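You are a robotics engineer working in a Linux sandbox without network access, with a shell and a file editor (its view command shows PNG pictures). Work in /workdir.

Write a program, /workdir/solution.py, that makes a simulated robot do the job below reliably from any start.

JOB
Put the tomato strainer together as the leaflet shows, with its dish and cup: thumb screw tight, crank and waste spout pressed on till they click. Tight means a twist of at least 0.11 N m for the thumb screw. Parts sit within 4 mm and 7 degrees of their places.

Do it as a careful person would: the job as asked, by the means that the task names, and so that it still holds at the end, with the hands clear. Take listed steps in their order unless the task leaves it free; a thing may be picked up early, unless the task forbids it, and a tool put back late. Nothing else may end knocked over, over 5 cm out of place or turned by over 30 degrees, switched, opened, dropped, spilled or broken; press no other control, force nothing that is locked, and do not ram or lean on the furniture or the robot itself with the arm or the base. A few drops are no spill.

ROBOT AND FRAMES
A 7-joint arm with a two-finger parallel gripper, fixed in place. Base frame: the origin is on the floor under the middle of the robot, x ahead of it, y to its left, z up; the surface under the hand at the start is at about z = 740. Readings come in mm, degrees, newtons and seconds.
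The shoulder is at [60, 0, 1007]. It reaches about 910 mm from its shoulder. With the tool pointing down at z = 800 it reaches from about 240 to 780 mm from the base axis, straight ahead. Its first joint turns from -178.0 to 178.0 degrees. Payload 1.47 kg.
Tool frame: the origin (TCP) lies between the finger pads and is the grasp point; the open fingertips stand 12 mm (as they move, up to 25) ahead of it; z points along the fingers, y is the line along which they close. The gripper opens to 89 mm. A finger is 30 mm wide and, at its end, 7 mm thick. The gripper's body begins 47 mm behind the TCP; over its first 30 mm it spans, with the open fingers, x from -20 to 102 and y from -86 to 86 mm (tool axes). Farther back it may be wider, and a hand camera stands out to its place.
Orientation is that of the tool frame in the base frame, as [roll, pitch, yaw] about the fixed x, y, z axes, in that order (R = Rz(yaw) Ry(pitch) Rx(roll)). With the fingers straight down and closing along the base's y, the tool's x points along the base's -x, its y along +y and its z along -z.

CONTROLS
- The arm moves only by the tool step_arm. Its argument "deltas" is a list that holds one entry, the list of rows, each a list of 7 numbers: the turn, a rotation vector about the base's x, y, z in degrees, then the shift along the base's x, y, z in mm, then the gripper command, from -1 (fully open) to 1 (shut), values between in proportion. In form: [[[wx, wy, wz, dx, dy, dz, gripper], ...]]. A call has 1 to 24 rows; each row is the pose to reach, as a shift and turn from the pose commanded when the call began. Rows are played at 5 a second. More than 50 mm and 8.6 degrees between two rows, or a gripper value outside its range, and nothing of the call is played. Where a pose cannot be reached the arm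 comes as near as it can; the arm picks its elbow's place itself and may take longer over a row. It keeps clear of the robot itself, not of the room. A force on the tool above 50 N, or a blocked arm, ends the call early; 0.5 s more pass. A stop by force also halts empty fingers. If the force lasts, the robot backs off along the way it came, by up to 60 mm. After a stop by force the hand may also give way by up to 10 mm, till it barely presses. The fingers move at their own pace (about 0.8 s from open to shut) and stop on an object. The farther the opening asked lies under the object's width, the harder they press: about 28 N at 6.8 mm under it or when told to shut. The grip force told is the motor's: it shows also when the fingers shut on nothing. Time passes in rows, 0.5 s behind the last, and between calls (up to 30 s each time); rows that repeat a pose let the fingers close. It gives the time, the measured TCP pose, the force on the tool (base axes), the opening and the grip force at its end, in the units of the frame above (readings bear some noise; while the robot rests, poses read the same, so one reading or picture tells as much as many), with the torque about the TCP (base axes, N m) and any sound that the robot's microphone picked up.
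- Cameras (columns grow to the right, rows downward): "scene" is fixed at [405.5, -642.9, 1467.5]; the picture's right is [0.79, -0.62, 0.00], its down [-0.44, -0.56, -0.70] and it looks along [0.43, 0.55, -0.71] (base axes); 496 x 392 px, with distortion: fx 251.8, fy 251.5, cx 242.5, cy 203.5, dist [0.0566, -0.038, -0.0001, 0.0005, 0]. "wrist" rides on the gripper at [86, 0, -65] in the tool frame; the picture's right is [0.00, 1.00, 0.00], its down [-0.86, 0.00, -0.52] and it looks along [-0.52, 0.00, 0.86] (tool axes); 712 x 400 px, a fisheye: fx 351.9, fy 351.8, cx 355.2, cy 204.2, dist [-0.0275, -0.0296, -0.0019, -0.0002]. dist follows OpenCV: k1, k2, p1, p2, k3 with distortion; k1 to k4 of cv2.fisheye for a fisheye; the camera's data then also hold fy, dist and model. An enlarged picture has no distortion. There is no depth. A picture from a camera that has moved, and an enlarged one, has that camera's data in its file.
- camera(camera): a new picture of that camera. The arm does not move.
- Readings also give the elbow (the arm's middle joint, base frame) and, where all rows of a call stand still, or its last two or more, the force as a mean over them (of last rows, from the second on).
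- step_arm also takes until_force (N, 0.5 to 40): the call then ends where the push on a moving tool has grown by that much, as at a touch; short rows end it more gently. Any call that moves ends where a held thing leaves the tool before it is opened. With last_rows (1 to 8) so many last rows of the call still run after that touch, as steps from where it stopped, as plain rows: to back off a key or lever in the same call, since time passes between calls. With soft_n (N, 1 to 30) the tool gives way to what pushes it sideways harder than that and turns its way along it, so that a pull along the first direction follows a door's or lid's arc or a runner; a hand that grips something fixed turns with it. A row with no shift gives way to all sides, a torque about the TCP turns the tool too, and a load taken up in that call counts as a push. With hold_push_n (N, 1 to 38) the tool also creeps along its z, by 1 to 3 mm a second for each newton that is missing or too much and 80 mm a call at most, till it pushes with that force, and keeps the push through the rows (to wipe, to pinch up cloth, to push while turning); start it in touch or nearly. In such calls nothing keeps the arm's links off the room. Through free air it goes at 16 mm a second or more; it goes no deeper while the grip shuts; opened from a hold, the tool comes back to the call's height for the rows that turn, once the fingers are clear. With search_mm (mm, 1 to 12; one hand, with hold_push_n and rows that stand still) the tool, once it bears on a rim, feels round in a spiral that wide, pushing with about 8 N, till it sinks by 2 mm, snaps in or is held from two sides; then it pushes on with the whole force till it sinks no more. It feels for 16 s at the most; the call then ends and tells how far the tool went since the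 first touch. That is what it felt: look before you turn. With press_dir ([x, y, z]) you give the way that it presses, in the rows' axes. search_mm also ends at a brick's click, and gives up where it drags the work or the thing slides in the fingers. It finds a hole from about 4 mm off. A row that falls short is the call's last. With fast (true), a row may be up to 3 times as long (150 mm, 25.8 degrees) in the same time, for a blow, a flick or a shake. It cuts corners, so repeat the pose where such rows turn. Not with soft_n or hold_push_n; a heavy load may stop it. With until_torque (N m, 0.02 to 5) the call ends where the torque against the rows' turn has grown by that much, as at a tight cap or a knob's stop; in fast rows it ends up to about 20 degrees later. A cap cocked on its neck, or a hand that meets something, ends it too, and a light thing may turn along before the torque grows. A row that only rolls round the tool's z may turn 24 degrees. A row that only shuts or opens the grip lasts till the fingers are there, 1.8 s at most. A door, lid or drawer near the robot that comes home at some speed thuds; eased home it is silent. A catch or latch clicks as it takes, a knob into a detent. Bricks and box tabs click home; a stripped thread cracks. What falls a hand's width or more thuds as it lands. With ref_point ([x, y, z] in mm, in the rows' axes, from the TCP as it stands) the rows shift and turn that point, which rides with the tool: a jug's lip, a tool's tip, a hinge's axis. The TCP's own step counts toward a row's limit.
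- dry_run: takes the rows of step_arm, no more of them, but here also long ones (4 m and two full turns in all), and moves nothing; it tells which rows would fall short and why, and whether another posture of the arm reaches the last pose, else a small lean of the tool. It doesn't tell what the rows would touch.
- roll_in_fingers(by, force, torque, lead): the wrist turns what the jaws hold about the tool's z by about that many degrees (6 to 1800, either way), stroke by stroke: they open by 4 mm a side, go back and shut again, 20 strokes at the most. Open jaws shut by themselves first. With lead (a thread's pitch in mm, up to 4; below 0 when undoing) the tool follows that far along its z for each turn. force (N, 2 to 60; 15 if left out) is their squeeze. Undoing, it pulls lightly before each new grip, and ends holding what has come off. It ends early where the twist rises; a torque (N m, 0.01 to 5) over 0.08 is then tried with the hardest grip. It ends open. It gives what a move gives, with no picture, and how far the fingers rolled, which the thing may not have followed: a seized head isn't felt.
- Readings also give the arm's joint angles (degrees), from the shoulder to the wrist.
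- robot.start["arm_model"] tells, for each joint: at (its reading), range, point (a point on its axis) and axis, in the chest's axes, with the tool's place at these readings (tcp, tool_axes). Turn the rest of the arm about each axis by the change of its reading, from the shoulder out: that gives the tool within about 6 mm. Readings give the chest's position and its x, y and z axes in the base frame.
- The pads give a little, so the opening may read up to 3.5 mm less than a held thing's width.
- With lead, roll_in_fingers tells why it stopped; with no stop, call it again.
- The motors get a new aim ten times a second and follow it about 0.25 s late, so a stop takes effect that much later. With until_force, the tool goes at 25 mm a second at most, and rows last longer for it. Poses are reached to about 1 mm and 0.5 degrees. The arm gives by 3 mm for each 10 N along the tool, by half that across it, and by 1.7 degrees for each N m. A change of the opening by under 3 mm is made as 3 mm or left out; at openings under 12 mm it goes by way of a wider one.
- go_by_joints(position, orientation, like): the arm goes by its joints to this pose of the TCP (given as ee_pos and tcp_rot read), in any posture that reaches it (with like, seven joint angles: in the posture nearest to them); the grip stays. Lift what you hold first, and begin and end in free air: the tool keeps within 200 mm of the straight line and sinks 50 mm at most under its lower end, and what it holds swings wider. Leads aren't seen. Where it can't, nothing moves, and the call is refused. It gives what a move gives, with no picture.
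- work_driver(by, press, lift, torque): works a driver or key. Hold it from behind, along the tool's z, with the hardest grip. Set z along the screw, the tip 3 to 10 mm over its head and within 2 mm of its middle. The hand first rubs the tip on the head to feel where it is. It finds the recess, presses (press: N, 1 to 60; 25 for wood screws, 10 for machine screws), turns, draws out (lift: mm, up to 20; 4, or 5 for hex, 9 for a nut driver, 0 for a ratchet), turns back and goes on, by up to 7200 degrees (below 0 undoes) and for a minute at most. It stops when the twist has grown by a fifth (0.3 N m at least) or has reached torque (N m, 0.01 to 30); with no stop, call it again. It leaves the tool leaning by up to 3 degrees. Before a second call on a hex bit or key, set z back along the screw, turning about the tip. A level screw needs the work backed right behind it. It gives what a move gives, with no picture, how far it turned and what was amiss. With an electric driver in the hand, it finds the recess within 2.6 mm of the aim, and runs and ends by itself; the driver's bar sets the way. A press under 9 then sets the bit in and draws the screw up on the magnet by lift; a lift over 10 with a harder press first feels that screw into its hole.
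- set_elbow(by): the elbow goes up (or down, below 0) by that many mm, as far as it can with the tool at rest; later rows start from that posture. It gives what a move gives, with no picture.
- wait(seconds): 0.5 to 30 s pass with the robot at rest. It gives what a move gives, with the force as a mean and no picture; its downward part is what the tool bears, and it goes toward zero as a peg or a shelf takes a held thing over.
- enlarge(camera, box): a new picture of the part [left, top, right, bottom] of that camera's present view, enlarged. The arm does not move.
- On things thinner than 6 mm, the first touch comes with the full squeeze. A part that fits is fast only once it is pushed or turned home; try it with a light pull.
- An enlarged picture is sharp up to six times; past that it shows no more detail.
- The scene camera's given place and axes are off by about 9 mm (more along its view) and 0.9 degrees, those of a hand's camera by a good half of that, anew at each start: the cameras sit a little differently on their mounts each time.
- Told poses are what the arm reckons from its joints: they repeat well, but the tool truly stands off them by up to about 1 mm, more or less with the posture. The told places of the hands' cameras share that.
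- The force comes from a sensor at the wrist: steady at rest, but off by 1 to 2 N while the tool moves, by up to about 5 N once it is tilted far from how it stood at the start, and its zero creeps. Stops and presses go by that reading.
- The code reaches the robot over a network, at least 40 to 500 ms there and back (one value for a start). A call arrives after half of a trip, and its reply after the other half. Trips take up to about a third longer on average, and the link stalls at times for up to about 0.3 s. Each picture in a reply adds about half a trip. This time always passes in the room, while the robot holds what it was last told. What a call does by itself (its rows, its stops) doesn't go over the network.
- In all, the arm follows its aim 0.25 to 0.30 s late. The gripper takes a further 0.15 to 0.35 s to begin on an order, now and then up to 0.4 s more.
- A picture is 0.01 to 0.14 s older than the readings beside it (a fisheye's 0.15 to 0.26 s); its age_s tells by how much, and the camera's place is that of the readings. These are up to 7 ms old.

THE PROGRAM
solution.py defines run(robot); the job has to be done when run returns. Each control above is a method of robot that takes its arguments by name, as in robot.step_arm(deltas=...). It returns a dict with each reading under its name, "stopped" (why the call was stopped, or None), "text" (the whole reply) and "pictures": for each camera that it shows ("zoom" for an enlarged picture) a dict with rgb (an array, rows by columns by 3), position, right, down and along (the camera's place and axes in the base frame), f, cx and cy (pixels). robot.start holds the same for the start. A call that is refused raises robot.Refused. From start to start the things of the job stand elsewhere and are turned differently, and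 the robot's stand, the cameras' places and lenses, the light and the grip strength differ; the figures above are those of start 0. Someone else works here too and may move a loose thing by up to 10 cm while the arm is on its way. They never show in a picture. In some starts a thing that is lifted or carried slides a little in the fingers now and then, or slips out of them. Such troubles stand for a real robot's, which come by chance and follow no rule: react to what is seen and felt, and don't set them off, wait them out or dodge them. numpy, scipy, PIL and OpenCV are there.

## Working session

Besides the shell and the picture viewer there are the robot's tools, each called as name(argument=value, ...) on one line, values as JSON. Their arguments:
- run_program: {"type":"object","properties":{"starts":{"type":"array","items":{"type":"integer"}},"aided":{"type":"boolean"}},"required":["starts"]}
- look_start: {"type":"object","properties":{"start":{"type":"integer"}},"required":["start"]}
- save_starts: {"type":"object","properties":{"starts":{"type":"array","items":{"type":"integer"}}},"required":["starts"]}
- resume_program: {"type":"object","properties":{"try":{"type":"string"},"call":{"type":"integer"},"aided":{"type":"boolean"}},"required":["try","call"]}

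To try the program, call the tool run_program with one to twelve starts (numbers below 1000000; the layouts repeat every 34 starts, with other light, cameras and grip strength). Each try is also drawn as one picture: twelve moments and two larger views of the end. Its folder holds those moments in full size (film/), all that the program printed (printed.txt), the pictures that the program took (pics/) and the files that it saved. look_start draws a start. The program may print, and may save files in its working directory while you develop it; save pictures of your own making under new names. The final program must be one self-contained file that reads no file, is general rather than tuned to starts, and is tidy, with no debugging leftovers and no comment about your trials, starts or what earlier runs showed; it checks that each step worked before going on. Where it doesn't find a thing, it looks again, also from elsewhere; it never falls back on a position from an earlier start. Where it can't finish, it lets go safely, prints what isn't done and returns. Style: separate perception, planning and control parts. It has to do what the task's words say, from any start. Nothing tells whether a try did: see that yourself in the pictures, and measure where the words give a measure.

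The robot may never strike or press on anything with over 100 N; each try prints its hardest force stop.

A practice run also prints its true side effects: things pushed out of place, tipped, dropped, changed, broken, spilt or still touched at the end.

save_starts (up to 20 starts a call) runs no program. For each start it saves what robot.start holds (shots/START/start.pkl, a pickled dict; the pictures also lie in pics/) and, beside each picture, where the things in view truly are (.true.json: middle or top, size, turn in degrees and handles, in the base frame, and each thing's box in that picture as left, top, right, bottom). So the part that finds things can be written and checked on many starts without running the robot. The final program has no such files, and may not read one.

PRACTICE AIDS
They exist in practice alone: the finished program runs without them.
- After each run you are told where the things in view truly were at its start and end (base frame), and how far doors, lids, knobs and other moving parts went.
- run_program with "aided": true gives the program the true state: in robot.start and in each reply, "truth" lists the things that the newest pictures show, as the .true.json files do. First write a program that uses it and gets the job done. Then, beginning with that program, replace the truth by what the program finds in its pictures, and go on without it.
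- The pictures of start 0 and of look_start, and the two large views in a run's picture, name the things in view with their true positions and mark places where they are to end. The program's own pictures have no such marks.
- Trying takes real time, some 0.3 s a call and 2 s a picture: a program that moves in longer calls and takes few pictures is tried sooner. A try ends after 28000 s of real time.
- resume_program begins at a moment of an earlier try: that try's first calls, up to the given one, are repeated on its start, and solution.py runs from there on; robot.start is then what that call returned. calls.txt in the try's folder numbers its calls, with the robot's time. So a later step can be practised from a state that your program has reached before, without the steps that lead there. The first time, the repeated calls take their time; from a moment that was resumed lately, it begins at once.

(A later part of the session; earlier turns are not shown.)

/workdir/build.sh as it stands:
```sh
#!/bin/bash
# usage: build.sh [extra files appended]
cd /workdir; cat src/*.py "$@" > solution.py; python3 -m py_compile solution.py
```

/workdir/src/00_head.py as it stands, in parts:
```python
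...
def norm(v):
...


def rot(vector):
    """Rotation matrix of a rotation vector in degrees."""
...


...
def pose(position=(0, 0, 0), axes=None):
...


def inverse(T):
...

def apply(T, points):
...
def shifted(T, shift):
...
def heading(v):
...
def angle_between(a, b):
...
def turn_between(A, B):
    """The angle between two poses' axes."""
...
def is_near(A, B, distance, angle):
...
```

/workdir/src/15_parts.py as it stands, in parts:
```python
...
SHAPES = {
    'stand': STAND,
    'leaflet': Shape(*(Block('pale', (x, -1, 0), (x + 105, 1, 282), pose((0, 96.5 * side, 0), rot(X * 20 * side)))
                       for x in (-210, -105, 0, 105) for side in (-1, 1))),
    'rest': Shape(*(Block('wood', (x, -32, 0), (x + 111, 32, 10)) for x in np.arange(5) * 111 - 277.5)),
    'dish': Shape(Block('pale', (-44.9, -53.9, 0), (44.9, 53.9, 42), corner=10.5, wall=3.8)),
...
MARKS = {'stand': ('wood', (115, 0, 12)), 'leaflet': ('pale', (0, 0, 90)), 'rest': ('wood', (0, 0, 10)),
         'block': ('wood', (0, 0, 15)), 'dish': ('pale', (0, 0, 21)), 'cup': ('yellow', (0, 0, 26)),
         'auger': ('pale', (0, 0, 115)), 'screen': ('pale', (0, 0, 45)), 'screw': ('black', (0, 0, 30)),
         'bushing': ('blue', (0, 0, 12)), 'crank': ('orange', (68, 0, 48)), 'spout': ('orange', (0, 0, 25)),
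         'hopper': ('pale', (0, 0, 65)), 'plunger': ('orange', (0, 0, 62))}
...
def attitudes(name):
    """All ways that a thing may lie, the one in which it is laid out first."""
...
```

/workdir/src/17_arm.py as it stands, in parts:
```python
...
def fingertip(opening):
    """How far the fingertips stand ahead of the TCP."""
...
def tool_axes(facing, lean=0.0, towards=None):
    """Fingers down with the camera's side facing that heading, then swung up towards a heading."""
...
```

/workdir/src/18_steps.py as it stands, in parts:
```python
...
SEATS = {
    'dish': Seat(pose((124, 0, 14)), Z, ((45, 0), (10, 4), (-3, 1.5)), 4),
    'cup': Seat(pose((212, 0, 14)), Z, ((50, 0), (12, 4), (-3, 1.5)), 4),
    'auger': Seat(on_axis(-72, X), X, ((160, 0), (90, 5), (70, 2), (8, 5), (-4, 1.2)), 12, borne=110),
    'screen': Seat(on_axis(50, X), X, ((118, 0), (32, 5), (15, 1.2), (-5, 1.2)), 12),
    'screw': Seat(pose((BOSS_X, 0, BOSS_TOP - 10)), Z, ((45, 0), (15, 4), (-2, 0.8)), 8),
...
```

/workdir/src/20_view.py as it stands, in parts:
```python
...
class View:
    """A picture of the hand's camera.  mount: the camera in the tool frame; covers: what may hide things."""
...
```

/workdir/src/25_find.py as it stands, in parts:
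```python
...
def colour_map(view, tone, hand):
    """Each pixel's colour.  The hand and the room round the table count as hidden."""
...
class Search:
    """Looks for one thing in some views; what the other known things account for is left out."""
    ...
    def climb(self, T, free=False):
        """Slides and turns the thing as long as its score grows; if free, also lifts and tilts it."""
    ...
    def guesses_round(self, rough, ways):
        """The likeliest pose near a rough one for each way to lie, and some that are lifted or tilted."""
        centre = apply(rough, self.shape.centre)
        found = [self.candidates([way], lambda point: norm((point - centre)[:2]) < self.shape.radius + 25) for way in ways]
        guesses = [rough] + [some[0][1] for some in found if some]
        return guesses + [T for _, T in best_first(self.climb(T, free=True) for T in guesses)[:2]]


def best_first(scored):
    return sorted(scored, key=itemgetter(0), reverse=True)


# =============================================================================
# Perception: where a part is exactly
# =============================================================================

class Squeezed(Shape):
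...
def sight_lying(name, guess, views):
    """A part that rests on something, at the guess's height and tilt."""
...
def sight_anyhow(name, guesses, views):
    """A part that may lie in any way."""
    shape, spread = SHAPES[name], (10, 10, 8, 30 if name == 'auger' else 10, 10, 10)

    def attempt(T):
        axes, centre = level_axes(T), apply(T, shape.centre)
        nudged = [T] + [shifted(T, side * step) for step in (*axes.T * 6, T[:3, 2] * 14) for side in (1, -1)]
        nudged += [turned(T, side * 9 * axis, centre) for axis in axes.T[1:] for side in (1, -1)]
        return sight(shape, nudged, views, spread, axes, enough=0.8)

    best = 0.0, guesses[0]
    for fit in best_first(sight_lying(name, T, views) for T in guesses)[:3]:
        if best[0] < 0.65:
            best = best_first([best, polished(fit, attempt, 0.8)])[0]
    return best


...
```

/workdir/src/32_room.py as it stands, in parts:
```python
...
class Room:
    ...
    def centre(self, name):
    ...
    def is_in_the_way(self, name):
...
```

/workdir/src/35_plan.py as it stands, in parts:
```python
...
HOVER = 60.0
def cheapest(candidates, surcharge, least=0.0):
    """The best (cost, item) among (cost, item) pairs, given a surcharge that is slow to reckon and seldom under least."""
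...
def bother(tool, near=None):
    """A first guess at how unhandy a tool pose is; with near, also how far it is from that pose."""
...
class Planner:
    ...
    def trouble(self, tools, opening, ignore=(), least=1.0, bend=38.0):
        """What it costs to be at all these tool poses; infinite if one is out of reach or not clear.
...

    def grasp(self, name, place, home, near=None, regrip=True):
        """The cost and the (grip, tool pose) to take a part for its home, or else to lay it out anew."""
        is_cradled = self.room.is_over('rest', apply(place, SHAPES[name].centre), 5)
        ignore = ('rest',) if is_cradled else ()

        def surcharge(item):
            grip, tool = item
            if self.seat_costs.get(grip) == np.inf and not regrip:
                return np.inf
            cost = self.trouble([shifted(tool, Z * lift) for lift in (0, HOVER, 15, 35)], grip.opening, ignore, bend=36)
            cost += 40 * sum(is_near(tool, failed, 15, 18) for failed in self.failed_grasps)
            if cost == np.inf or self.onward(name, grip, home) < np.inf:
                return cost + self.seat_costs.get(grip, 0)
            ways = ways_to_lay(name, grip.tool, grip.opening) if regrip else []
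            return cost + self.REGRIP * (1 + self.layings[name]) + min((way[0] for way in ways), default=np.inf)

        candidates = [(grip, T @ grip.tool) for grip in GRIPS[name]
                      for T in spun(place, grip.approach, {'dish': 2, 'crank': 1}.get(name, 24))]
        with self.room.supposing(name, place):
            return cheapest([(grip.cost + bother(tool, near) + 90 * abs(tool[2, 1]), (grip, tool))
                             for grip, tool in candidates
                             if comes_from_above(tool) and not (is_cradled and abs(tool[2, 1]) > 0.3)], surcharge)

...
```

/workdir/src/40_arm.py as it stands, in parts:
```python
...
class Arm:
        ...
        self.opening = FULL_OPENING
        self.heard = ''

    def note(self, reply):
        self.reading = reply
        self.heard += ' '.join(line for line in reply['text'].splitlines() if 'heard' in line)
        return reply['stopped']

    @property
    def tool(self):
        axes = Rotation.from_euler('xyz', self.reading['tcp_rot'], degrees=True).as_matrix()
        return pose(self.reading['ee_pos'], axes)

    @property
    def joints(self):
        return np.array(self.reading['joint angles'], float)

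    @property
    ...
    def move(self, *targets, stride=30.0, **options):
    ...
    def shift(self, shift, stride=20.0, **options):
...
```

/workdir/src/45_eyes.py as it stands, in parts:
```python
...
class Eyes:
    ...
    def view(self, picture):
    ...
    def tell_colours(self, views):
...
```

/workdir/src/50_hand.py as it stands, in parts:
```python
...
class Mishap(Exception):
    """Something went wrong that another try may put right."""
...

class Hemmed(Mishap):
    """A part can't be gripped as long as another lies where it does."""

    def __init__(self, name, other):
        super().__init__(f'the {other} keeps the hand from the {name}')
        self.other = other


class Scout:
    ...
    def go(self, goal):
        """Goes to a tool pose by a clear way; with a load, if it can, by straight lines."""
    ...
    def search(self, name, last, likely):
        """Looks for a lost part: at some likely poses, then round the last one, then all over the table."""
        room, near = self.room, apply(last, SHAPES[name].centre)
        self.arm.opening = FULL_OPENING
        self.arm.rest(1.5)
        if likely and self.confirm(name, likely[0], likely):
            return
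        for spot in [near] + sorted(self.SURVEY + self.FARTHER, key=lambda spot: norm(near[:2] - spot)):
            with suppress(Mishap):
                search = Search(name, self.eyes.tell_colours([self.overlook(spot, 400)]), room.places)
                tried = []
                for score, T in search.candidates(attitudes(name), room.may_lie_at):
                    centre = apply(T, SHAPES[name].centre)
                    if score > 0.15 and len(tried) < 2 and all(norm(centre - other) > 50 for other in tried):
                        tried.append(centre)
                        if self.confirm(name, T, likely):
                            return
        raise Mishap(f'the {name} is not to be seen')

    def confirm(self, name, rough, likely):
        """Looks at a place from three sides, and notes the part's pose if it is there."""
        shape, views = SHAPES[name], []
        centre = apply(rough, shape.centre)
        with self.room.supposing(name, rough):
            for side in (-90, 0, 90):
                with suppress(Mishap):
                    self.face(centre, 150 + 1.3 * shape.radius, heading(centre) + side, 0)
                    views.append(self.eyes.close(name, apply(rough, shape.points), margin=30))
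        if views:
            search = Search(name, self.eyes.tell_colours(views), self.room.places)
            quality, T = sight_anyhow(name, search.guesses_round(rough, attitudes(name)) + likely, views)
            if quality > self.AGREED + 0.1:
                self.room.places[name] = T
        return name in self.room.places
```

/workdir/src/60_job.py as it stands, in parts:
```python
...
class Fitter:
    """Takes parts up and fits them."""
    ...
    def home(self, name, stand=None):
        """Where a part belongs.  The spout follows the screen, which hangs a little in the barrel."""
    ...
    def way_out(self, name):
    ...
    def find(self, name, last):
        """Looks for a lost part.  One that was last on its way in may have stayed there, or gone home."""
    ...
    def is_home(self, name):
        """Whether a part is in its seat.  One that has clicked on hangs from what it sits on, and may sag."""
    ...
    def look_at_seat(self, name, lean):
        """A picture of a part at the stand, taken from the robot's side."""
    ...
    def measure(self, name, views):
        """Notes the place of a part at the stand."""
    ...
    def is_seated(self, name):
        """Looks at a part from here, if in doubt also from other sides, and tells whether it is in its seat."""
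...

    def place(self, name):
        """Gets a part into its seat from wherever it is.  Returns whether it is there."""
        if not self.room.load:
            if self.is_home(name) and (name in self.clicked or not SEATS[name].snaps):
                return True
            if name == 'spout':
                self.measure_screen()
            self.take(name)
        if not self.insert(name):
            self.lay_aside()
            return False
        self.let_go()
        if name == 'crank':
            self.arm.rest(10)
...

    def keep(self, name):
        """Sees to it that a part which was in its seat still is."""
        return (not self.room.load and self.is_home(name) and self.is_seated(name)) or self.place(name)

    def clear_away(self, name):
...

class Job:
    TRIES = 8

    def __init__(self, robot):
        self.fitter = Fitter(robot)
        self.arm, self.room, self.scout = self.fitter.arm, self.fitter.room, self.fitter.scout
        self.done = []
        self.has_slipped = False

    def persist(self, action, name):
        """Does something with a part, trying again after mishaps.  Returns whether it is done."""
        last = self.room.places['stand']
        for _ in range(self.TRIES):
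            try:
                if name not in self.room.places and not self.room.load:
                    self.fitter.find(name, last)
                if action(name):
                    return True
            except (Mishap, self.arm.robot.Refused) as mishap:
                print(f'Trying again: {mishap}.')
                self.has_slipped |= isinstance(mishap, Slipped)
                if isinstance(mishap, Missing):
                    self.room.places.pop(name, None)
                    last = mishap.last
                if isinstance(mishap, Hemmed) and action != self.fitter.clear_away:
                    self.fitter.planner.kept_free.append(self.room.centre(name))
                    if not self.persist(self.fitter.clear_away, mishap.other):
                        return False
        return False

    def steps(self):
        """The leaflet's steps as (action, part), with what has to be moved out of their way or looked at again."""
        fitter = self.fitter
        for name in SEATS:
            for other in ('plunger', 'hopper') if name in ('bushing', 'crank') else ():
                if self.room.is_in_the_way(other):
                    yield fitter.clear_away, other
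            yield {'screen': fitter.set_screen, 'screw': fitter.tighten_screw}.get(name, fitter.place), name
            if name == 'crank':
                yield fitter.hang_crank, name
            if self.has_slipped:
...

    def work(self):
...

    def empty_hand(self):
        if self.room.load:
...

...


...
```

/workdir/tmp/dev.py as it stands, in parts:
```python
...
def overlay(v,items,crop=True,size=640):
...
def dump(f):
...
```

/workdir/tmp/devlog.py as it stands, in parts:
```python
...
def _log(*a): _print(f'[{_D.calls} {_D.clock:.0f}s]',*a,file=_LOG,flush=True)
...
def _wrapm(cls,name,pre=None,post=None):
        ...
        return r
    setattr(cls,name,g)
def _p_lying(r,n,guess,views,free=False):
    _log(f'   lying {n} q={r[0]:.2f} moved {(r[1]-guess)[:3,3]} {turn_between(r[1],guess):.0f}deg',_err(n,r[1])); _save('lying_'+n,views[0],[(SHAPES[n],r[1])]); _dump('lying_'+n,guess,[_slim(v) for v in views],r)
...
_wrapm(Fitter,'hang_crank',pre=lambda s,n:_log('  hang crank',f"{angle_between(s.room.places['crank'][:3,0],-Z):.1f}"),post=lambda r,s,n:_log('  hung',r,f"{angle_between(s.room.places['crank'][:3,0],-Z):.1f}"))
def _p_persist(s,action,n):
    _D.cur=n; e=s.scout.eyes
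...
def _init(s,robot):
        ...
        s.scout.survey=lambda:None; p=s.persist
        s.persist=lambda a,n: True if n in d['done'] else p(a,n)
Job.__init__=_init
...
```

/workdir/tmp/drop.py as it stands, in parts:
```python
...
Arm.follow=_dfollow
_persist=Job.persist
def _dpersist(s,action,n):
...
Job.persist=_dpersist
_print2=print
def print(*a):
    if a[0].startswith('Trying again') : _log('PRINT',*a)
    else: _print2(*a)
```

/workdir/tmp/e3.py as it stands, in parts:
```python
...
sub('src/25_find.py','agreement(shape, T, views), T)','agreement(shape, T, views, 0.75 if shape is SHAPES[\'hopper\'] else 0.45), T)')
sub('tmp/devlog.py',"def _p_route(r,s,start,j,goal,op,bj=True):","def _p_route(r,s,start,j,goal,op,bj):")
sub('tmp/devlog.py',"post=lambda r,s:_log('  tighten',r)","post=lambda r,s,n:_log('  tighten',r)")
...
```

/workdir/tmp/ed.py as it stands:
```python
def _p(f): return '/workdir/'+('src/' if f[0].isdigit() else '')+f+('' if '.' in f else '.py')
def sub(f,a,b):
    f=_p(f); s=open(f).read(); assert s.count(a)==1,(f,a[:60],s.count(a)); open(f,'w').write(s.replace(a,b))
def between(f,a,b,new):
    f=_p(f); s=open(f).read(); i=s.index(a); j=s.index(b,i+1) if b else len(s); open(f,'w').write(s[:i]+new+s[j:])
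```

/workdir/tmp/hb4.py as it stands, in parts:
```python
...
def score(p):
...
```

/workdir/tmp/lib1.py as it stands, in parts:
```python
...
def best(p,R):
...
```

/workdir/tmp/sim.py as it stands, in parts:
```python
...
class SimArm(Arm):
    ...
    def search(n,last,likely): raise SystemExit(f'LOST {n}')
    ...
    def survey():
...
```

```bash
cd /workdir
cd tmp && python3 - <<'E'
from ed import *
sub('35_plan', '''    def grasp(self, name, place, home''', '''    def pressing(self, point, out):
        """The tool pose with the shut fingers hanging before a point that faces out; or None."""
        tools = [pose(point + out * 27, tool_axes(heading(out) + turn, tip, heading(point))) @ pose(Z * (7 - fingertip(0)))
                 for turn, tip in product((0, 90, -90), (0, 20))]
        return cheapest([(bother(tool), tool) for tool in tools], lambda tool: self.trouble(
            [tool, shifted(tool, Z * HOVER), shifted(tool, -out * 27)], 0, ('crank', 'auger'), 4))[1]

    def grasp(self, name, place, home''')
sub('60_job', '''    def place(self, name):''', '''    def level_spout(self, name):
        """The screen droops again when the spout is pressed on.  A light push on the crank's hub raises both."""
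        arm, out = self.arm, self.way_out('crank')
        tool = self.planner.pressing(apply(self.home('crank'), Z * 25), out)
        arm.opening = 0
        self.scout.go(None if tool is None else shifted(tool, Z * HOVER))
        arm.move(tool, stride=6, until_force=4)
        if is_near(arm.tool, tool, 4, 4):
            arm.shift(-out * 27, stride=1, until_force=4)
            arm.move(tool, stride=4)
        arm.shift(Z * HOVER)
        self.measure(name, [self.look_at_seat(name, lean) for lean in (75, 20)])
        return norm(self.room.centre(name) - apply(self.room.places['stand'] @ SEATS[name].home, SHAPES[name].centre)) < 3.4

    def place(self, name):''')
sub('60_job', '''    def keep(self, name):
        """Sees to it that a part which was in its seat still is."""
        return (not self.room.load and self.is_home(name) and self.is_seated(name)) or self.place(name)
''', '''    def fit(self, name):
        return {'screen': self.set_screen, 'screw': self.tighten_screw}.get(name, self.place)(name)

    def keep(self, name):
        """Sees to it that a part which was in its seat still is."""
        return (not self.room.load and self.is_home(name) and self.is_seated(name)) or self.fit(name)
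''')
between('60_job', 'class Job:', '    def empty_hand', '''class Job:
    # What has to be in its place for a part to go on.
    BEARERS = {'bushing': ('screen',), 'crank': ('screen', 'bushing'), 'spout': ('screen',), 'plunger': ('hopper',)}

    def __init__(self, robot):
        self.fitter = Fitter(robot)
        self.arm, self.room, self.scout = self.fitter.arm, self.fitter.room, self.fitter.scout
        self.done = []
        self.has_slipped = False

    def persist(self, action, name, tries=8):
        """Does something with a part, trying again after mishaps.  Returns whether it is done."""
        fitter, last, vain_searches = self.fitter, self.room.places['stand'], 0
        for _ in range(tries):
            try:
                if name not in self.room.places and not self.room.load:
                    fitter.find(name, last)
                if action(name):
                    return True
                if action == fitter.fit:
                    self.look_again_at(self.BEARERS.get(name, ()))
            except (Mishap, self.arm.robot.Refused) as mishap:
                print(f'Trouble with the {name}: {mishap}.')
                self.has_slipped |= isinstance(mishap, Slipped)
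                vain_searches += isinstance(mishap, Lost)
                if isinstance(mishap, Missing):
                    self.room.places.pop(name, None)
                    last = mishap.last
                if isinstance(mishap, Hemmed) and action != fitter.clear_away:
                    fitter.planner.kept_free.append(self.room.centre(name))
                    self.persist(fitter.clear_away, mishap.other)
            if vain_searches > 1 or (self.room.load and self.room.load[0] != name):
                break
        return False

    def look_again_at(self, names):
        for name in names:
            if name in self.done and not self.room.load and not self.persist(self.fitter.keep, name):
                self.done.remove(name)

    def work(self):
        """Goes through the leaflet's steps, till one fails that the next depend on."""
        fitter = self.fitter
        finishing = {'crank': fitter.hang_crank, 'spout': fitter.level_spout}
        self.scout.survey()
        for name in SEATS:
            for other in ('plunger', 'hopper') if name in ('bushing', 'crank') else ():
                if self.room.is_in_the_way(other) and not self.room.load:
                    self.persist(fitter.clear_away, other)
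            if self.room.load or not self.persist(fitter.fit, name):
                return
            if name not in finishing or self.persist(finishing[name], name, tries=3):
                self.done.append(name)
                print(f'The {name} is in its place.')
            if self.has_slipped:
                self.has_slipped = False
                self.look_again_at(other for other in ('dish', 'cup') if other != name)

''')
sub('50_hand', '''class Hemmed(Mishap):''', '''class Lost(Mishap):
    """A part is nowhere to be seen."""


class Hemmed(Mishap):''')
sub('50_hand', "raise Mishap(f'the {name} is not to be seen')", "raise Lost(f'the {name} is not to be seen')")
s=open('devlog.py').read()
s=s.replace("def _p_persist(s,action,n):","def _p_persist(s,action,n,**k):").replace("s.persist=lambda a,n: True if n in d['done'] else p(a,n)","s.persist=lambda a,n,**k: True if n in d['done'] and n not in s.done else p(a,n,**k)")
s=s.replace("    setattr(cls,name,g)\ndef _p_lying","    g.__name__=name; setattr(cls,name,g)\ndef _p_lying")
s+='''
_wrapm(Fitter,'level_spout',post=lambda r,s,n:_log('  levelled',r,apply(inverse(s.room.places['stand']),s.room.centre('spout'))-(174,0,104.8)))
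'''
open('devlog.py','w').write(s)
s=open('drop.py').read()
s=s[:s.index('_persist=Job.persist')]+'''_print2=print
def print(*a):
    if a[0].startswith('Trouble') : _log('PRINT',*a)
    else: _print2(*a)
'''
open('drop.py','w').write(s)
E
cd ..; ./build.sh tmp/devlog.py; cat > tmp/a1.py <<'E'
from dev import *
import re
def truth_of(f):
    d=os.path.dirname(f); c=int(os.path.basename(f)[1:5]); n=f.split('_')[-1][:-4]
    for l in open(d+'/log.txt'):
        if l.startswith(f'[{c} ') and 'anyhow' in l:
            m=re.search(r'\(true \[(.*)\] (.*)/(.*)\)',l); return (np.array(eval(m[1])),float(m[3])) if m else (None,None)
def context(f):
    d=os.path.dirname(f); c=int(os.path.basename(f)[1:5])
    st=[s for s in sorted(glob.glob(d+'/s*.state')) if int(os.path.basename(s)[1:5])<=c][-1]; return pickle.load(open(st,'rb'))
def load(f):
    n=f.split('_')[-1][:-4]; g,vs,r=dump(f); st=context(f)
    for v in vs: v.colours=colour_map(v,st['tone'],v.covers[0][0])
    return n,g,vs,r,{k:T for k,T in st['places'].items() if k!=n}
if __name__=='__main__':
  for f in sorted(glob.glob('/workdir/runs/031_start*/d*_any_*.pkl')):
    r=pickle.load(open(f,'rb'))[2]
    if r[0]<0.5: continue
    n,g,vs,r,known=load(f); t,tilt=truth_of(f); e=norm(apply(r[1],SHAPES[n].centre)-t)
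    print(n,f'q {r[0]:.2f} score {Search(n,vs,known).score(r[1]):.2f} err {e:.0f}',f[18:33])
E
cd tmp; OMP_NUM_THREADS=1 python3 a1.py > a1.txt; sort -k1,1 -k5,5n a1.txt | awk '{k=$1" "$3" "$7; if(!(k in s)){s[k]=1; printf "%s %s %s e%s | ", $1,$3,$5,$7}}' | fold -w 220
```

```text
auger 0.70 0.66 e1 | auger 0.77 0.73 e1 | auger 0.76 0.74 e1 | auger 0.80 0.86 e1 | auger 0.74 0.91 e0 | bushing 0.58 -0.46 e290 | bushing 0.62 -0.46 e290 | bushing 0.63 -0.45 e286 | bushing 0.63 -0.41 e294 | bushing 0.6
5 -0.37 e245 | bushing 0.60 -0.30 e294 | bushing 0.59 -0.28 e295 | bushing 0.62 -0.23 e294 | bushing 0.59 -0.20 e294 | bushing 0.78 0.94 e1 | bushing 0.88 0.96 e1 | bushing 0.94 0.96 e0 | bushing 0.80 0.97 e1 | bushing 0
.94 0.97 e1 | bushing 0.95 0.97 e1 | bushing 0.85 0.98 e1 | crank 0.72 0.57 e43 | crank 0.78 0.67 e1 | crank 0.74 0.70 e1 | crank 0.80 0.70 e0 | crank 0.80 0.73 e1 | crank 0.85 0.73 e0 | crank 0.81 0.74 e1 | crank 0.83 0
.74 e1 | crank 0.85 0.74 e1 | crank 0.69 0.75 e1 | crank 0.77 0.76 e0 | crank 0.86 0.78 e1 | crank 0.88 0.78 e1 | crank 0.81 0.80 e2 | crank 0.93 0.82 e0 | crank 0.89 0.83 e0 | crank 0.94 0.83 e0 | crank 0.88 0.84 e0 | c
rank 0.89 0.84 e1 | cup 0.98 0.82 e2 | cup 0.97 0.95 e0 | cup 0.98 0.96 e1 | cup 0.98 0.97 e0 | dish 0.67 0.93 e5 | dish 0.71 0.98 e0 | hopper 0.55 0.85 e1 | hopper 0.60 0.88 e1 | hopper 0.74 0.93 e1 | hopper 0.78 0.93 e
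1 | hopper 0.75 0.94 e1 | hopper 0.93 0.94 e1 | hopper 0.87 0.96 e1 | plunger 0.64 -0.10 e1399 | plunger 0.51 0.00 e212 | plunger 0.53 0.00 e1314 | plunger 0.58 0.00 e1314 | plunger 0.89 0.88 e2 | plunger 0.83 0.91 e1 | 
plunger 0.84 0.91 e1 | plunger 0.85 0.93 e1 | plunger 0.90 0.95 e0 | plunger 0.90 0.95 e1 | plunger 0.92 0.95 e1 | screen 0.88 0.65 e1 | screen 0.83 0.66 e0 | screen 0.89 0.68 e1 | screen 0.85 0.70 e0 | screen 0.86 0.74 
e1 | screw 0.77 0.00 e1 | screw 0.84 0.65 e1 | screw 0.76 0.75 e0 | spout 0.95 0.83 e1 | spout 0.94 0.87 e0 | spout 0.97 0.91 e1 | spout 0.97 0.93 e0 | spout 0.96 0.96 e0 | 
```

```bash
cd /workdir/tmp && cat > a2.py <<'E'
from a1 import *
for f in sorted(glob.glob('/workdir/runs/031_start*/d*_any_*.pkl')):
    g,vs,r=pickle.load(open(f,'rb')); n=f.split('_')[-1][:-4]; t,tilt=truth_of(f)
    if t is None: continue
    d=norm(apply(g[0],SHAPES[n].centre)-t); e=norm(apply(r[1],SHAPES[n].centre)-t)
    if d<70 and (r[0]<0.57 or e>4): print(f[18:],f'q {r[0]:.2f} rough {d:.0f} err {e:.0f} tilt {tilt} views {len(vs)}')
E
OMP_NUM_THREADS=1 python3 a2.py | tee a2.txt | awk '{printf "%s q%s r%s e%s t%s v%s | ", $1,$3,$5,$7,$9,$11}' | sed 's/_any//g; s/.pkl//g; s/start//g' | fold -w 220
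```

```text
0/d0059_dish q0.67 r2 e5 t0.0 v3 | 0/d0254_screen q0.35 r65 e43 t97.0 v3 | 0/d0458_bushing q0.43 r4 e4 t52.0 v3 | 0/d0472_bushing q0.42 r5 e5 t52.0 v3 | 0/d0517_bushing q0.44 r4 e4 t52.0 v3 | 0/d0546_bushing q0.44 r4 e5 
t52.0 v3 | 0/d0560_bushing q0.45 r4 e4 t52.0 v3 | 0/d0574_bushing q0.43 r5 e5 t52.0 v3 | 0/d0589_bushing q0.44 r5 e4 t52.0 v3 | 0/d0622_bushing q0.45 r4 e4 t52.0 v3 | 0/d0636_bushing q0.45 r5 e4 t52.0 v3 | 0/d0651_bushin
g q0.44 r4 e14 t52.0 v3 | 0/d0665_bushing q0.41 r9 e4 t52.0 v3 | 0/d1137_crank q0.23 r22 e33 t16.0 v3 | 0/d1152_crank q0.24 r23 e30 t16.0 v3 | 0/d1167_crank q0.20 r23 e21 t16.0 v3 | 0/d1180_crank q0.20 r26 e17 t16.0 v3 |
 0/d1227_crank q0.21 r26 e18 t16.0 v3 | 1/d0774_crank q0.72 r28 e43 t90.0 v3 | 1/d1256_hopper q0.15 r38 e56 t60.0 v3 | 1/d1282_hopper q0.55 r54 e1 t60.0 v3 | 1/d1301_hopper q0.16 r21 e119 t60.0 v3 | 2/d0487_crank q0.26 r
26 e7 t34.0 v3 | 2/d0522_crank q0.22 r26 e16 t34.0 v3 | 2/d0536_crank q0.26 r26 e8 t34.0 v3 | 2/d0550_crank q0.23 r28 e23 t34.0 v3 | 2/d0563_crank q0.22 r30 e40 t34.0 v3 | 2/d0599_crank q0.22 r25 e16 t34.0 v3 | 2/d0613_c
rank q0.23 r27 e23 t34.0 v3 | 2/d0627_crank q0.21 r28 e38 t34.0 v3 | 2/d0670_crank q0.22 r25 e16 t34.0 v3 | 2/d0684_crank q0.26 r27 e7 t34.0 v3 | 2/d0698_crank q0.22 r28 e23 t34.0 v3 | 2/d0711_crank q0.22 r30 e14 t34.0 v
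3 | 2/d0768_crank q0.22 r27 e13 t34.0 v3 | 4/d0170_auger q0.31 r28 e11 t89.0 v3 | 7/d0095_cup q0.43 r47 e21 t80.0 v3 | 
```

```bash
cd /workdir/tmp && python3 - <<'E'
from ed import *
sub('25_find', '''        guesses = [rough] + [some[0][1] for some in found if some]
        return guesses + [T for _, T in best_first(self.climb(T, free=True) for T in guesses)[:2]]
''', '''        guesses = [rough] + [some[0][1] for some in found if some]
        freed = [T for _, T in best_first(self.climb(T, free=True) for T in guesses)[:2]]
        return guesses + freed + self.tumbled(freed[0])

    def tumbled(self, T):
        """The likeliest poses at any tilt that have the thing's mark where T has it."""
        mark = apply(T, self.mark)
        spins = [rot(Z * spin) @ rot(X * flip) for spin in range(0, 360, 20) for flip in (0, 180)]
        turns = [*(T[:3, :3] @ spins), *Rotation.random(250, 0).as_matrix()]
        poses = best_first((self.score(P), P) for P in (pose(mark - R @ self.mark, R) for R in turns))
        return [P for _, P in best_first(self.climb(P, free=True) for _, P in poses[:8])[:3]]
''')
sub('50_hand', '''            if quality > self.AGREED + 0.1:
                self.room.places[name] = T''', '''            if quality > self.AGREED + 0.08 and search.score(T) > (-0.1 if MARKS[name][0] in ('pale', 'black') else 0.3):
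                self.room.places[name] = T''')
E
cat > a3.py <<'E'
from a1 import *
L=[l.split()[0] for l in open('a2.txt')][int(sys.argv[1])::2]
for f in L:
    f='/workdir/runs/031_'+f[f.index('start'):] if 'start' in f else f
    n,g,vs,r,known=load(f); t,tilt=truth_of(f); t0=time.time(); s=Search(n,vs,known)
    G=s.guesses_round(g[0],attitudes(n)); t1=time.time(); q,T=sight_anyhow(n,G,vs)
    print(f[23:-4].replace('_any',''),f'q{q:.2f} s{s.score(T):.2f} e{norm(apply(T,SHAPES[n].centre)-t):.0f} {t1-t0:.0f}+{time.time()-t1:.0f}s',end=' | ',flush=True)
E
export OMP_NUM_THREADS=1; (python3 a3.py 0 > a3_0.txt &  python3 a3.py 1 > a3_1.txt; wait); cat a3_0.txt a3_1.txt | fold -w 220
```

```text
0/d0059_dish q0.67 s0.93 e5 6+6s | 0/d0458_bushing q0.43 s0.85 e4 3+15s | 0/d0517_bushing q0.44 s0.85 e4 3+17s | 0/d0560_bushing q0.45 s0.85 e4 3+17s | 0/d0589_bushing q0.93 s0.97 e1 3+4s | 0/d0636_bushing q0.45 s0.85 e4
 3+15s | 0/d0665_bushing q0.41 s0.87 e4 3+12s | 0/d1152_crank q0.75 s0.69 e0 10+4s | 0/d1180_crank q0.71 s0.68 e0 10+4s | 1/d0774_crank q0.90 s0.73 e0 7+2s | 1/d1282_hopper q0.55 s0.85 e1 7+16s | 2/d0487_crank q0.84 s0.7
3 e1 6+2s | 2/d0536_crank q0.81 s0.72 e1 5+3s | 2/d0563_crank q0.80 s0.77 e2 6+2s | 2/d0613_crank q0.82 s0.73 e1 6+2s | 2/d0670_crank q0.80 s0.74 e1 7+2s | 2/d0698_crank q0.83 s0.73 e1 5+2s | 2/d0768_crank q0.82 s0.73 e1
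 6+2s | 7/d0095_cup q0.43 s0.84 e21 4+13s | 0/d0254_screen q0.35 s0.65 e43 9+32s | 0/d0472_bushing q0.42 s0.88 e5 3+15s | 0/d0546_bushing q0.44 s0.88 e5 3+14s | 0/d0574_bushing q0.43 s0.88 e5 3+15s | 0/d0622_bushing q0.4
5 s0.86 e4 3+16s | 0/d0651_bushing q0.44 s0.75 e14 3+15s | 0/d1137_crank q0.73 s0.69 e0 11+4s | 0/d1167_crank q0.72 s0.67 e1 10+4s | 0/d1227_crank q0.71 s0.67 e0 9+4s | 1/d1256_hopper q0.11 s0.81 e45 7+10s | 1/d1301_hopp
er q0.14 s0.78 e103 7+9s | 2/d0522_crank q0.83 s0.74 e1 8+2s | 2/d0550_crank q0.85 s0.72 e1 6+2s | 2/d0599_crank q0.84 s0.74 e1 8+3s | 2/d0627_crank q0.80 s0.72 e1 6+3s | 2/d0684_crank q0.83 s0.71 e1 6+3s | 2/d0711_crank
 q0.80 s0.77 e1 6+6s | 4/d0170_auger q0.76 s0.76 e1 8+41s | 
```

```bash
cd /workdir/tmp && cat > a4.py <<'E'
from a1 import *
ims=[]
for f in sys.argv[1:]:
    f=glob.glob(f'/workdir/runs/031_start{f[0]}/d{f[2:]}_any_*.pkl')[0]
    n,g,vs,r,known=load(f); t,tilt=truth_of(f); s=Search(n,vs,known)
    G=s.guesses_round(g[0],attitudes(n)); print(n,tilt)
    for T in G: print('  ',f's{s.score(T):.2f} q{sight_lying(n,T,vs)[0]:.2f}',(apply(T,SHAPES[n].centre)-t).round(),T[:3,2])
    ims+=[overlay(v,[(SHAPES[n],G[-3])],crop=False,size=330) for v in vs]
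W=330; can=np.zeros((W*len(ims)//3,W*3,3),np.uint8)
for i,im in enumerate(ims): can[i//3*W:i//3*W+im.shape[0],i%3*W:i%3*W+im.shape[1]]=im
cv2.imwrite('m.png',can)
E
OMP_NUM_THREADS=1 python3 a4.py 0/0458 7/0095 0/0254
```

```text
bushing 52.0
   s0.72 q0.38 [-1.  3. -2.] [ 0. -0. -1.]
   s0.38 q0.23 [ 0.  2. 33.] [1.   0.07 0.  ]
   s0.83 q0.32 [-2. -1.  3.] [-0.22  0.97  0.  ]
   s0.83 q0.38 [-3.  1. -2.] [ 0. -0. -1.]
   s0.87 q0.38 [-3.  2. -2.] [0. 0. 1.]
   s0.89 q0.38 [-3.  2. -5.] [ 0.04 -0.07  1.  ]
   s0.88 q0.31 [-3.  1.  3.] [ 0.    0.07 -1.  ]
   s0.89 q0.37 [-3.  2. -5.] [ 0.04 -0.07  1.  ]
   s0.89 q0.38 [-3.  2. -5.] [ 0.04 -0.07  1.  ]
   s0.89 q0.37 [-3.  2. -5.] [ 0.04 -0.07  1.  ]
cup 80.0
   s0.22 q0.13 [-0.  6. 47.] [-0. -0.  1.]
   s0.78 q0.12 [ -1.  -5. -17.] [0. 0. 1.]
   s0.85 q0.41 [ -2.  -4. -17.] [-0.96  0.26  0.06]
   s0.76 q0.18 [ -4.  -3. -17.] [ 0. -0. -1.]
   s0.86 q0.27 [ -3.  -4. -17.] [-0.96  0.25  0.11]
   s0.81 q0.21 [-2. -3. -6.] [-0.15 -0.02 -0.99]
   s0.86 q0.24 [ -4.  -4. -17.] [ 0.97 -0.23 -0.11]
   s0.86 q0.24 [ -4.  -4. -17.] [ 0.97 -0.23 -0.11]
   s0.86 q0.26 [ -3.  -4. -17.] [ 0.97 -0.21 -0.11]
screen 97.0
   s-0.05 q0.16 [ 11. -10. -63.] [-0.09 -0.98 -0.15]
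   s0.55 q0.24 [-14.  26. -38.] [-0.28  0.96  0.  ]
   s0.48 q0.21 [-19.  25. -63.] [-0.33  0.93 -0.15]
   s0.49 q0.21 [-17.  25. -59.] [-0.3   0.96  0.  ]
   s0.59 q0.28 [ -1.   1. -29.] [0. 0. 1.]
   s0.67 q0.32 [ -4.  -5. -40.] [ 0.1  -0.07  0.99]
   s0.59 q0.26 [-17.  19. -64.] [-0.36  0.33 -0.88]
   s0.67 q0.32 [ -4.  -5. -40.] [ 0.1  -0.07  0.99]
   s0.67 q0.31 [ -4.  -5. -40.] [ 0.1  -0.07  0.99]
   s0.67 q0.31 [ -4.  -5. -40.] [ 0.1  -0.07  0.99]
```

View /workdir/tmp/m.png

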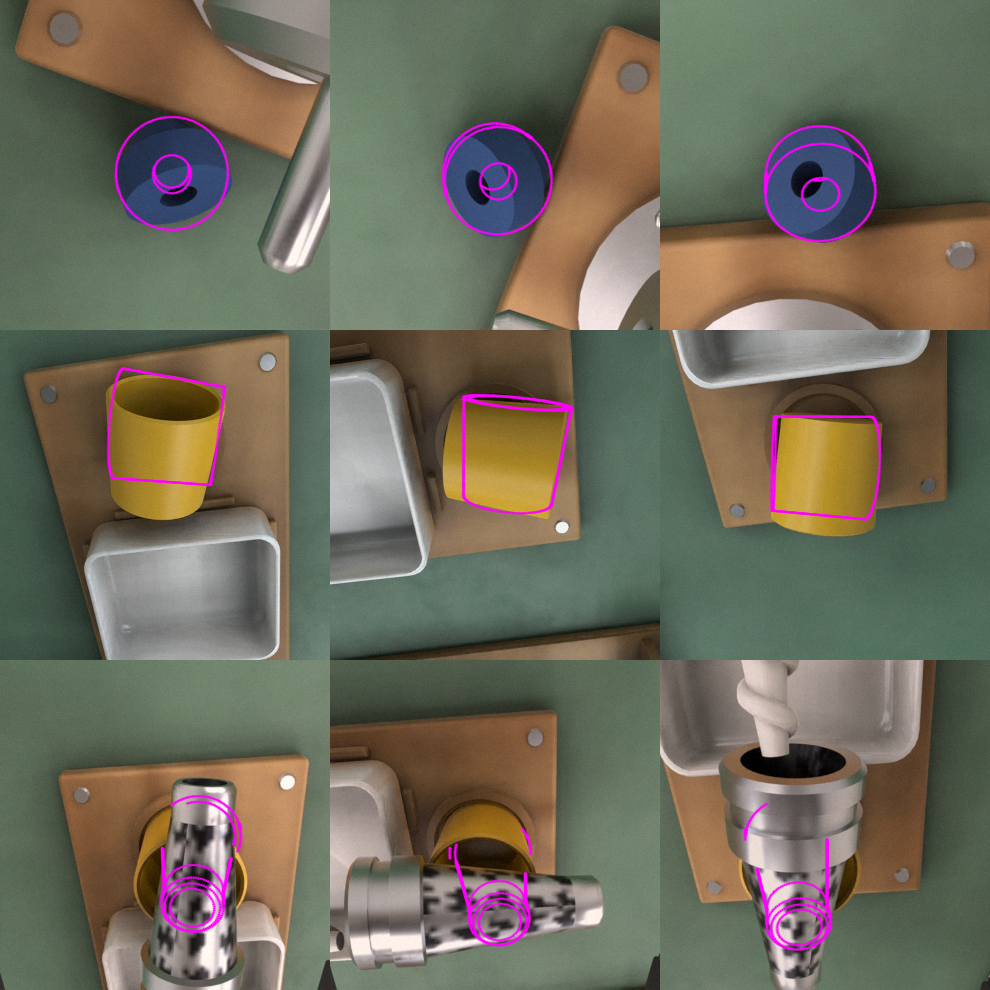

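```bash
cd /workdir/tmp && python3 - <<'E'
from ed import *
between('25_find', '    def tumbled(self, T):', '\n\ndef best_first', '''    def tumbled(self, T):
        """The likeliest poses at any tilt that have the thing's mark where T has it, or higher."""
        mark = apply(T, self.mark)
        spins = [rot(Z * spin) @ rot(X * flip) for spin in range(0, 360, 20) for flip in (0, 180)]
        turns = [*(T[:3, :3] @ spins), *Rotation.random(250, 0).as_matrix()]
        poses = (pose(mark + Z * lift - R @ self.mark, R) for R in turns for lift in (0, 18, 40))
        rough = self.distinct(best_first((self.score(P), P) for P in poses), 12)
        return self.distinct(best_first(self.climb(P, free=True) for P in rough), 5)

    def distinct(self, scored, count):
        """The first few of some scored poses that are turned differently."""
        picked = []
        for _, T in scored:
            turns = [angle_between(T[:3, 2], P[:3, 2]) if self.shape.round else turn_between(T, P) for P in picked]
            if len(picked) < count and min(turns, default=180) > 18:
                picked.append(T)
        return picked
''')
sub('20_view','''    @property
    def eye(self):''','''    def shrunk(self, times):
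        """An enlarged picture with fewer pixels."""
        cx, cy = (self.middle + 0.5) / times - 0.5
        rgb = cv2.resize(self.rgb, None, fx=1 / times, fy=1 / times, interpolation=cv2.INTER_AREA)
        picture = {'rgb': rgb, 'f': self.focal[0] / times, 'fy': self.focal[1] / times, 'cx': cx, 'cy': cy}
        return View(picture, self.tool, inverse(self.tool) @ self.camera, self.covers)

    @property
    def eye(self):''')
sub('50_hand','search = Search(name, self.eyes.tell_colours(views), self.room.places)','search = Search(name, self.eyes.tell_colours([view.shrunk(3) for view in views]), self.room.places)')
s=open('a1.py').read()
s=s.replace("    for v in vs: v.colours=colour_map(v,st['tone'],v.covers[0][0])\n","    for v in vs: v.small=v.shrunk(3); v.small.colours=colour_map(v.small,st['tone'],v.covers[0][0])\n").replace("Search(n,vs,known)","Search(n,[v.small for v in vs],known)")
open('a1.py','w').write(s)
for f in ('a3.py','a4.py'):
    s=open(f).read().replace("Search(n,vs,known)","Search(n,[v.small for v in vs],known)"); open(f,'w').write(s)
E
export OMP_NUM_THREADS=1; (python3 a3.py 0 > a3_0.txt &  python3 a3.py 1 > a3_1.txt; wait); cat a3_0.txt a3_1.txt | fold -w 220
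```

```text
0/d0059_dish q0.73 s0.89 e2 2+6s | 0/d0458_bushing q0.95 s0.97 e1 2+4s | 0/d0517_bushing q0.94 s0.97 e1 2+4s | 0/d0560_bushing q0.96 s0.97 e1 2+4s | 0/d0589_bushing q0.93 s0.97 e1 2+4s | 0/d0636_bushing q0.95 s0.97 e0 2+
4s | 0/d0665_bushing q0.94 s0.96 e1 2+4s | 0/d1152_crank q0.75 s0.68 e0 4+4s | 0/d1180_crank q0.71 s0.65 e0 4+7s | 1/d0774_crank q0.71 s0.59 e38 3+6s | 1/d1282_hopper q0.20 s0.45 e58 3+21s | 2/d0487_crank q0.83 s0.71 e1 
3+3s | 2/d0536_crank q0.83 s0.70 e1 3+3s | 2/d0563_crank q0.80 s0.75 e2 4+3s | 2/d0613_crank q0.78 s0.70 e1 3+7s | 2/d0670_crank q0.84 s0.72 e1 3+3s | 2/d0698_crank q0.81 s0.71 e1 3+3s | 2/d0768_crank q0.82 s0.71 e1 3+3s
 | 7/d0095_cup q0.85 s0.96 e0 2+1s | 0/d0254_screen q0.87 s0.65 e1 5+5s | 0/d0472_bushing q0.95 s0.95 e0 2+4s | 0/d0546_bushing q0.95 s0.97 e1 2+4s | 0/d0574_bushing q0.95 s0.96 e1 2+4s | 0/d0622_bushing q0.95 s0.97 e1 2
+4s | 0/d0651_bushing q0.95 s0.97 e1 2+4s | 0/d1137_crank q0.71 s0.67 e0 4+4s | 0/d1167_crank q0.72 s0.65 e1 3+7s | 0/d1227_crank q0.71 s0.65 e0 4+4s | 1/d1256_hopper q0.77 s0.85 e1 4+6s | 1/d1301_hopper q0.14 s0.65 e52 
3+18s | 2/d0522_crank q0.80 s0.72 e1 4+4s | 2/d0550_crank q0.82 s0.70 e1 3+3s | 2/d0599_crank q0.81 s0.72 e1 3+3s | 2/d0627_crank q0.80 s0.71 e1 3+6s | 2/d0684_crank q0.82 s0.70 e1 3+3s | 2/d0711_crank q0.80 s0.75 e1 3+6
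s | 4/d0170_auger q0.76 s0.73 e1 8+36s | 
```

```bash
cd /workdir/tmp && python3 - <<'E'
from ed import *
sub('25_find','''    for fit in best_first(sight_lying(name, T, views) for T in guesses)[:3]:
        if best[0] < 0.65:''','''    for fit in best_first(sight_lying(name, T, views) for T in guesses)[:4]:
        if best[0] < 0.75:''')
E
sed -n 1,60p sim.py; sed -n 100,137p ../src/17_arm.py
```

```text
# kinematic dry run of the whole job: python3 sim.py mode seeds...   (mode: plain | moved | dropped)
from dev import *
import builtins
MOUNT0=pose((86.3,0,-64.6),axes_from((-.5166,0,.8562),Y))
START=pickle.load(open('/workdir/shots/0/start.pkl','rb'))
def layouts():
    L={}
    for f in sorted(f for f in glob.glob('/workdir/runs/*/d*_survey.pkl') if f[14:17]>='022')[::-1]:
        s=int(f.split('_start')[1].split('/')[0])%34; c=f'/workdir/tmp/lay2_{s}.pkl'
        if not os.path.exists(c):
            vs,P,_=pickle.load(open(f,'rb')); st=sorted(glob.glob(os.path.dirname(f)+'/s*_dish.state'))
            if not st: continue
            d=pickle.load(open(st[0],'rb')); pickle.dump((d['places'],d['table']),open(c,'wb'))
        L[s]=pickle.load(open(c,'rb'))
    return L
class FakeRobot:
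    start=START
    class Refused(Exception): pass
def desc(T):
    l,f=lean_and_facing(T); return f'{T[:3,3].round()} lean {norm(l):.0f}>{heading(T[:3,2]):.0f} face {f:.0f}'
class SimArm(Arm):
    def __init__(s,robot):
        s.robot=robot; s.opening=FULL_OPENING; s.heard=''; s.q=np.array(START['joint angles'],float); s.T=tool_pose(s.q); s.g=FULL_OPENING; s.width=None; s.notes=[]; s.lines=0
    tool=property(lambda s:s.T); joints=property(lambda s:s.q); gap=property(lambda s:s.g); force=property(lambda s:np.zeros(3))
    is_holding=property(lambda s:s.g>s.opening+1)
    def rest(s,seconds=0): pass
    def follow(s,poses,**o):
        for T in poses:
            q=followed(s.q,T)
            if q is None: s.notes.append('unreachable '+desc(T)); return 'unreachable'
            s.T,s.q=T,q
        s.g=max(s.opening,s.width or 0)
    def swing(s,T,q): s.T,s.q=T,q
    def roll(s,*a): return 'twist'
import dev; dev.Arm=SimArm
WAY=Router.way
def patch(job,log):
    f,sc,room,arm=job.fitter,job.scout,job.room,job.arm
    sc.inspect=lambda n:None; sc.inspect_load=lambda enough=0:0.9; sc.stand_from_here=lambda near:room.places['stand']
    sc.picture_of=lambda *a:None; sc.eyes.wide=lambda:None; sc.eyes.mount=MOUNT0
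    def measure(n,v):
        if n=='crank':
            room.places[n]=f.home(n)@pose(axes=rot(Z*4))
        return True
    f.measure=measure
    seen=f.is_seated
    def is_seated(n):
        for lean in (65,20): measure(n,f.look_at_seat(n,lean))
        return f.is_home(n)
    f.is_seated=is_seated
    def push(n,tool): f.clicked.add(n); return not arm.move(tool)
    f.push_home=push
    la=f.lay_aside
    def lay(): log.append(f'lay {room.load[0]}'); la()
    f.lay_aside=lay
    g0=f.planner.grasp
    def grasp(n,place,home,near=None,regrip=True):
        r=g0(n,place,home,near,regrip)
        if regrip and r[1]: arm.width=r[1][0].width; job.last=r
        return r


def fingertip(opening):
    """How far the fingertips stand ahead of the TCP."""
    return float(np.sqrt(53.0 ** 2 - (opening / 2 - 10.5) ** 2)) - 28.5


def hand_shape(opening):
    tip, gap = fingertip(opening), opening / 2
    solids = [Block('pale', (-27, -54, -80), (27, 54, -47), corner=15)]
    for side in (pose(), pose(axes=rot(Z * 180))):
        solids += [Block('black', (-15.6, gap - 0.2, tip - 41), (15.6, gap + 6.3, tip), side),
                   Block('black', (-8, gap + 6, tip - 41), (8, gap + 13, tip - 9), side),
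                   Block('black', (-14, gap, tip - 56), (14, gap + 20, tip - 38), side),
                   Block('black', (-14, gap, tip - 62), (14, gap + 32, tip - 51), side),
                   Block('black', (-13, gap, tip - 90), (13, 54 + 0.72 * gap, tip - 59), side)]
    return Shape(*solids)


BACK_OF_HAND = Shape(Block('pale', (-38, -54, -165), (38, 54, -80), corner=25),
                     Block('pale', (-58, -15, -125), (-35, 15, -82)),
                     Block('black', (36, -12, -135), (100, 12, -95)),
                     Block('black', (75, -20, -106), (116, 20, -62)),
                     rod('pale', (45, -290), (45, -165))).skin(16)


@lru_cache(None)
def hand_skin(opening):
    hand = hand_shape(opening)
    return np.vstack([hand.points, hand.skin(8), BACK_OF_HAND])


def tool_axes(facing, lean=0.0, towards=None):
    """Fingers down with the camera's side facing that heading, then swung up towards a heading."""
    towards = facing if towards is None else towards
    return rot(bearing(towards - 90) * lean) @ axes_from(-Z, bearing(facing))
```

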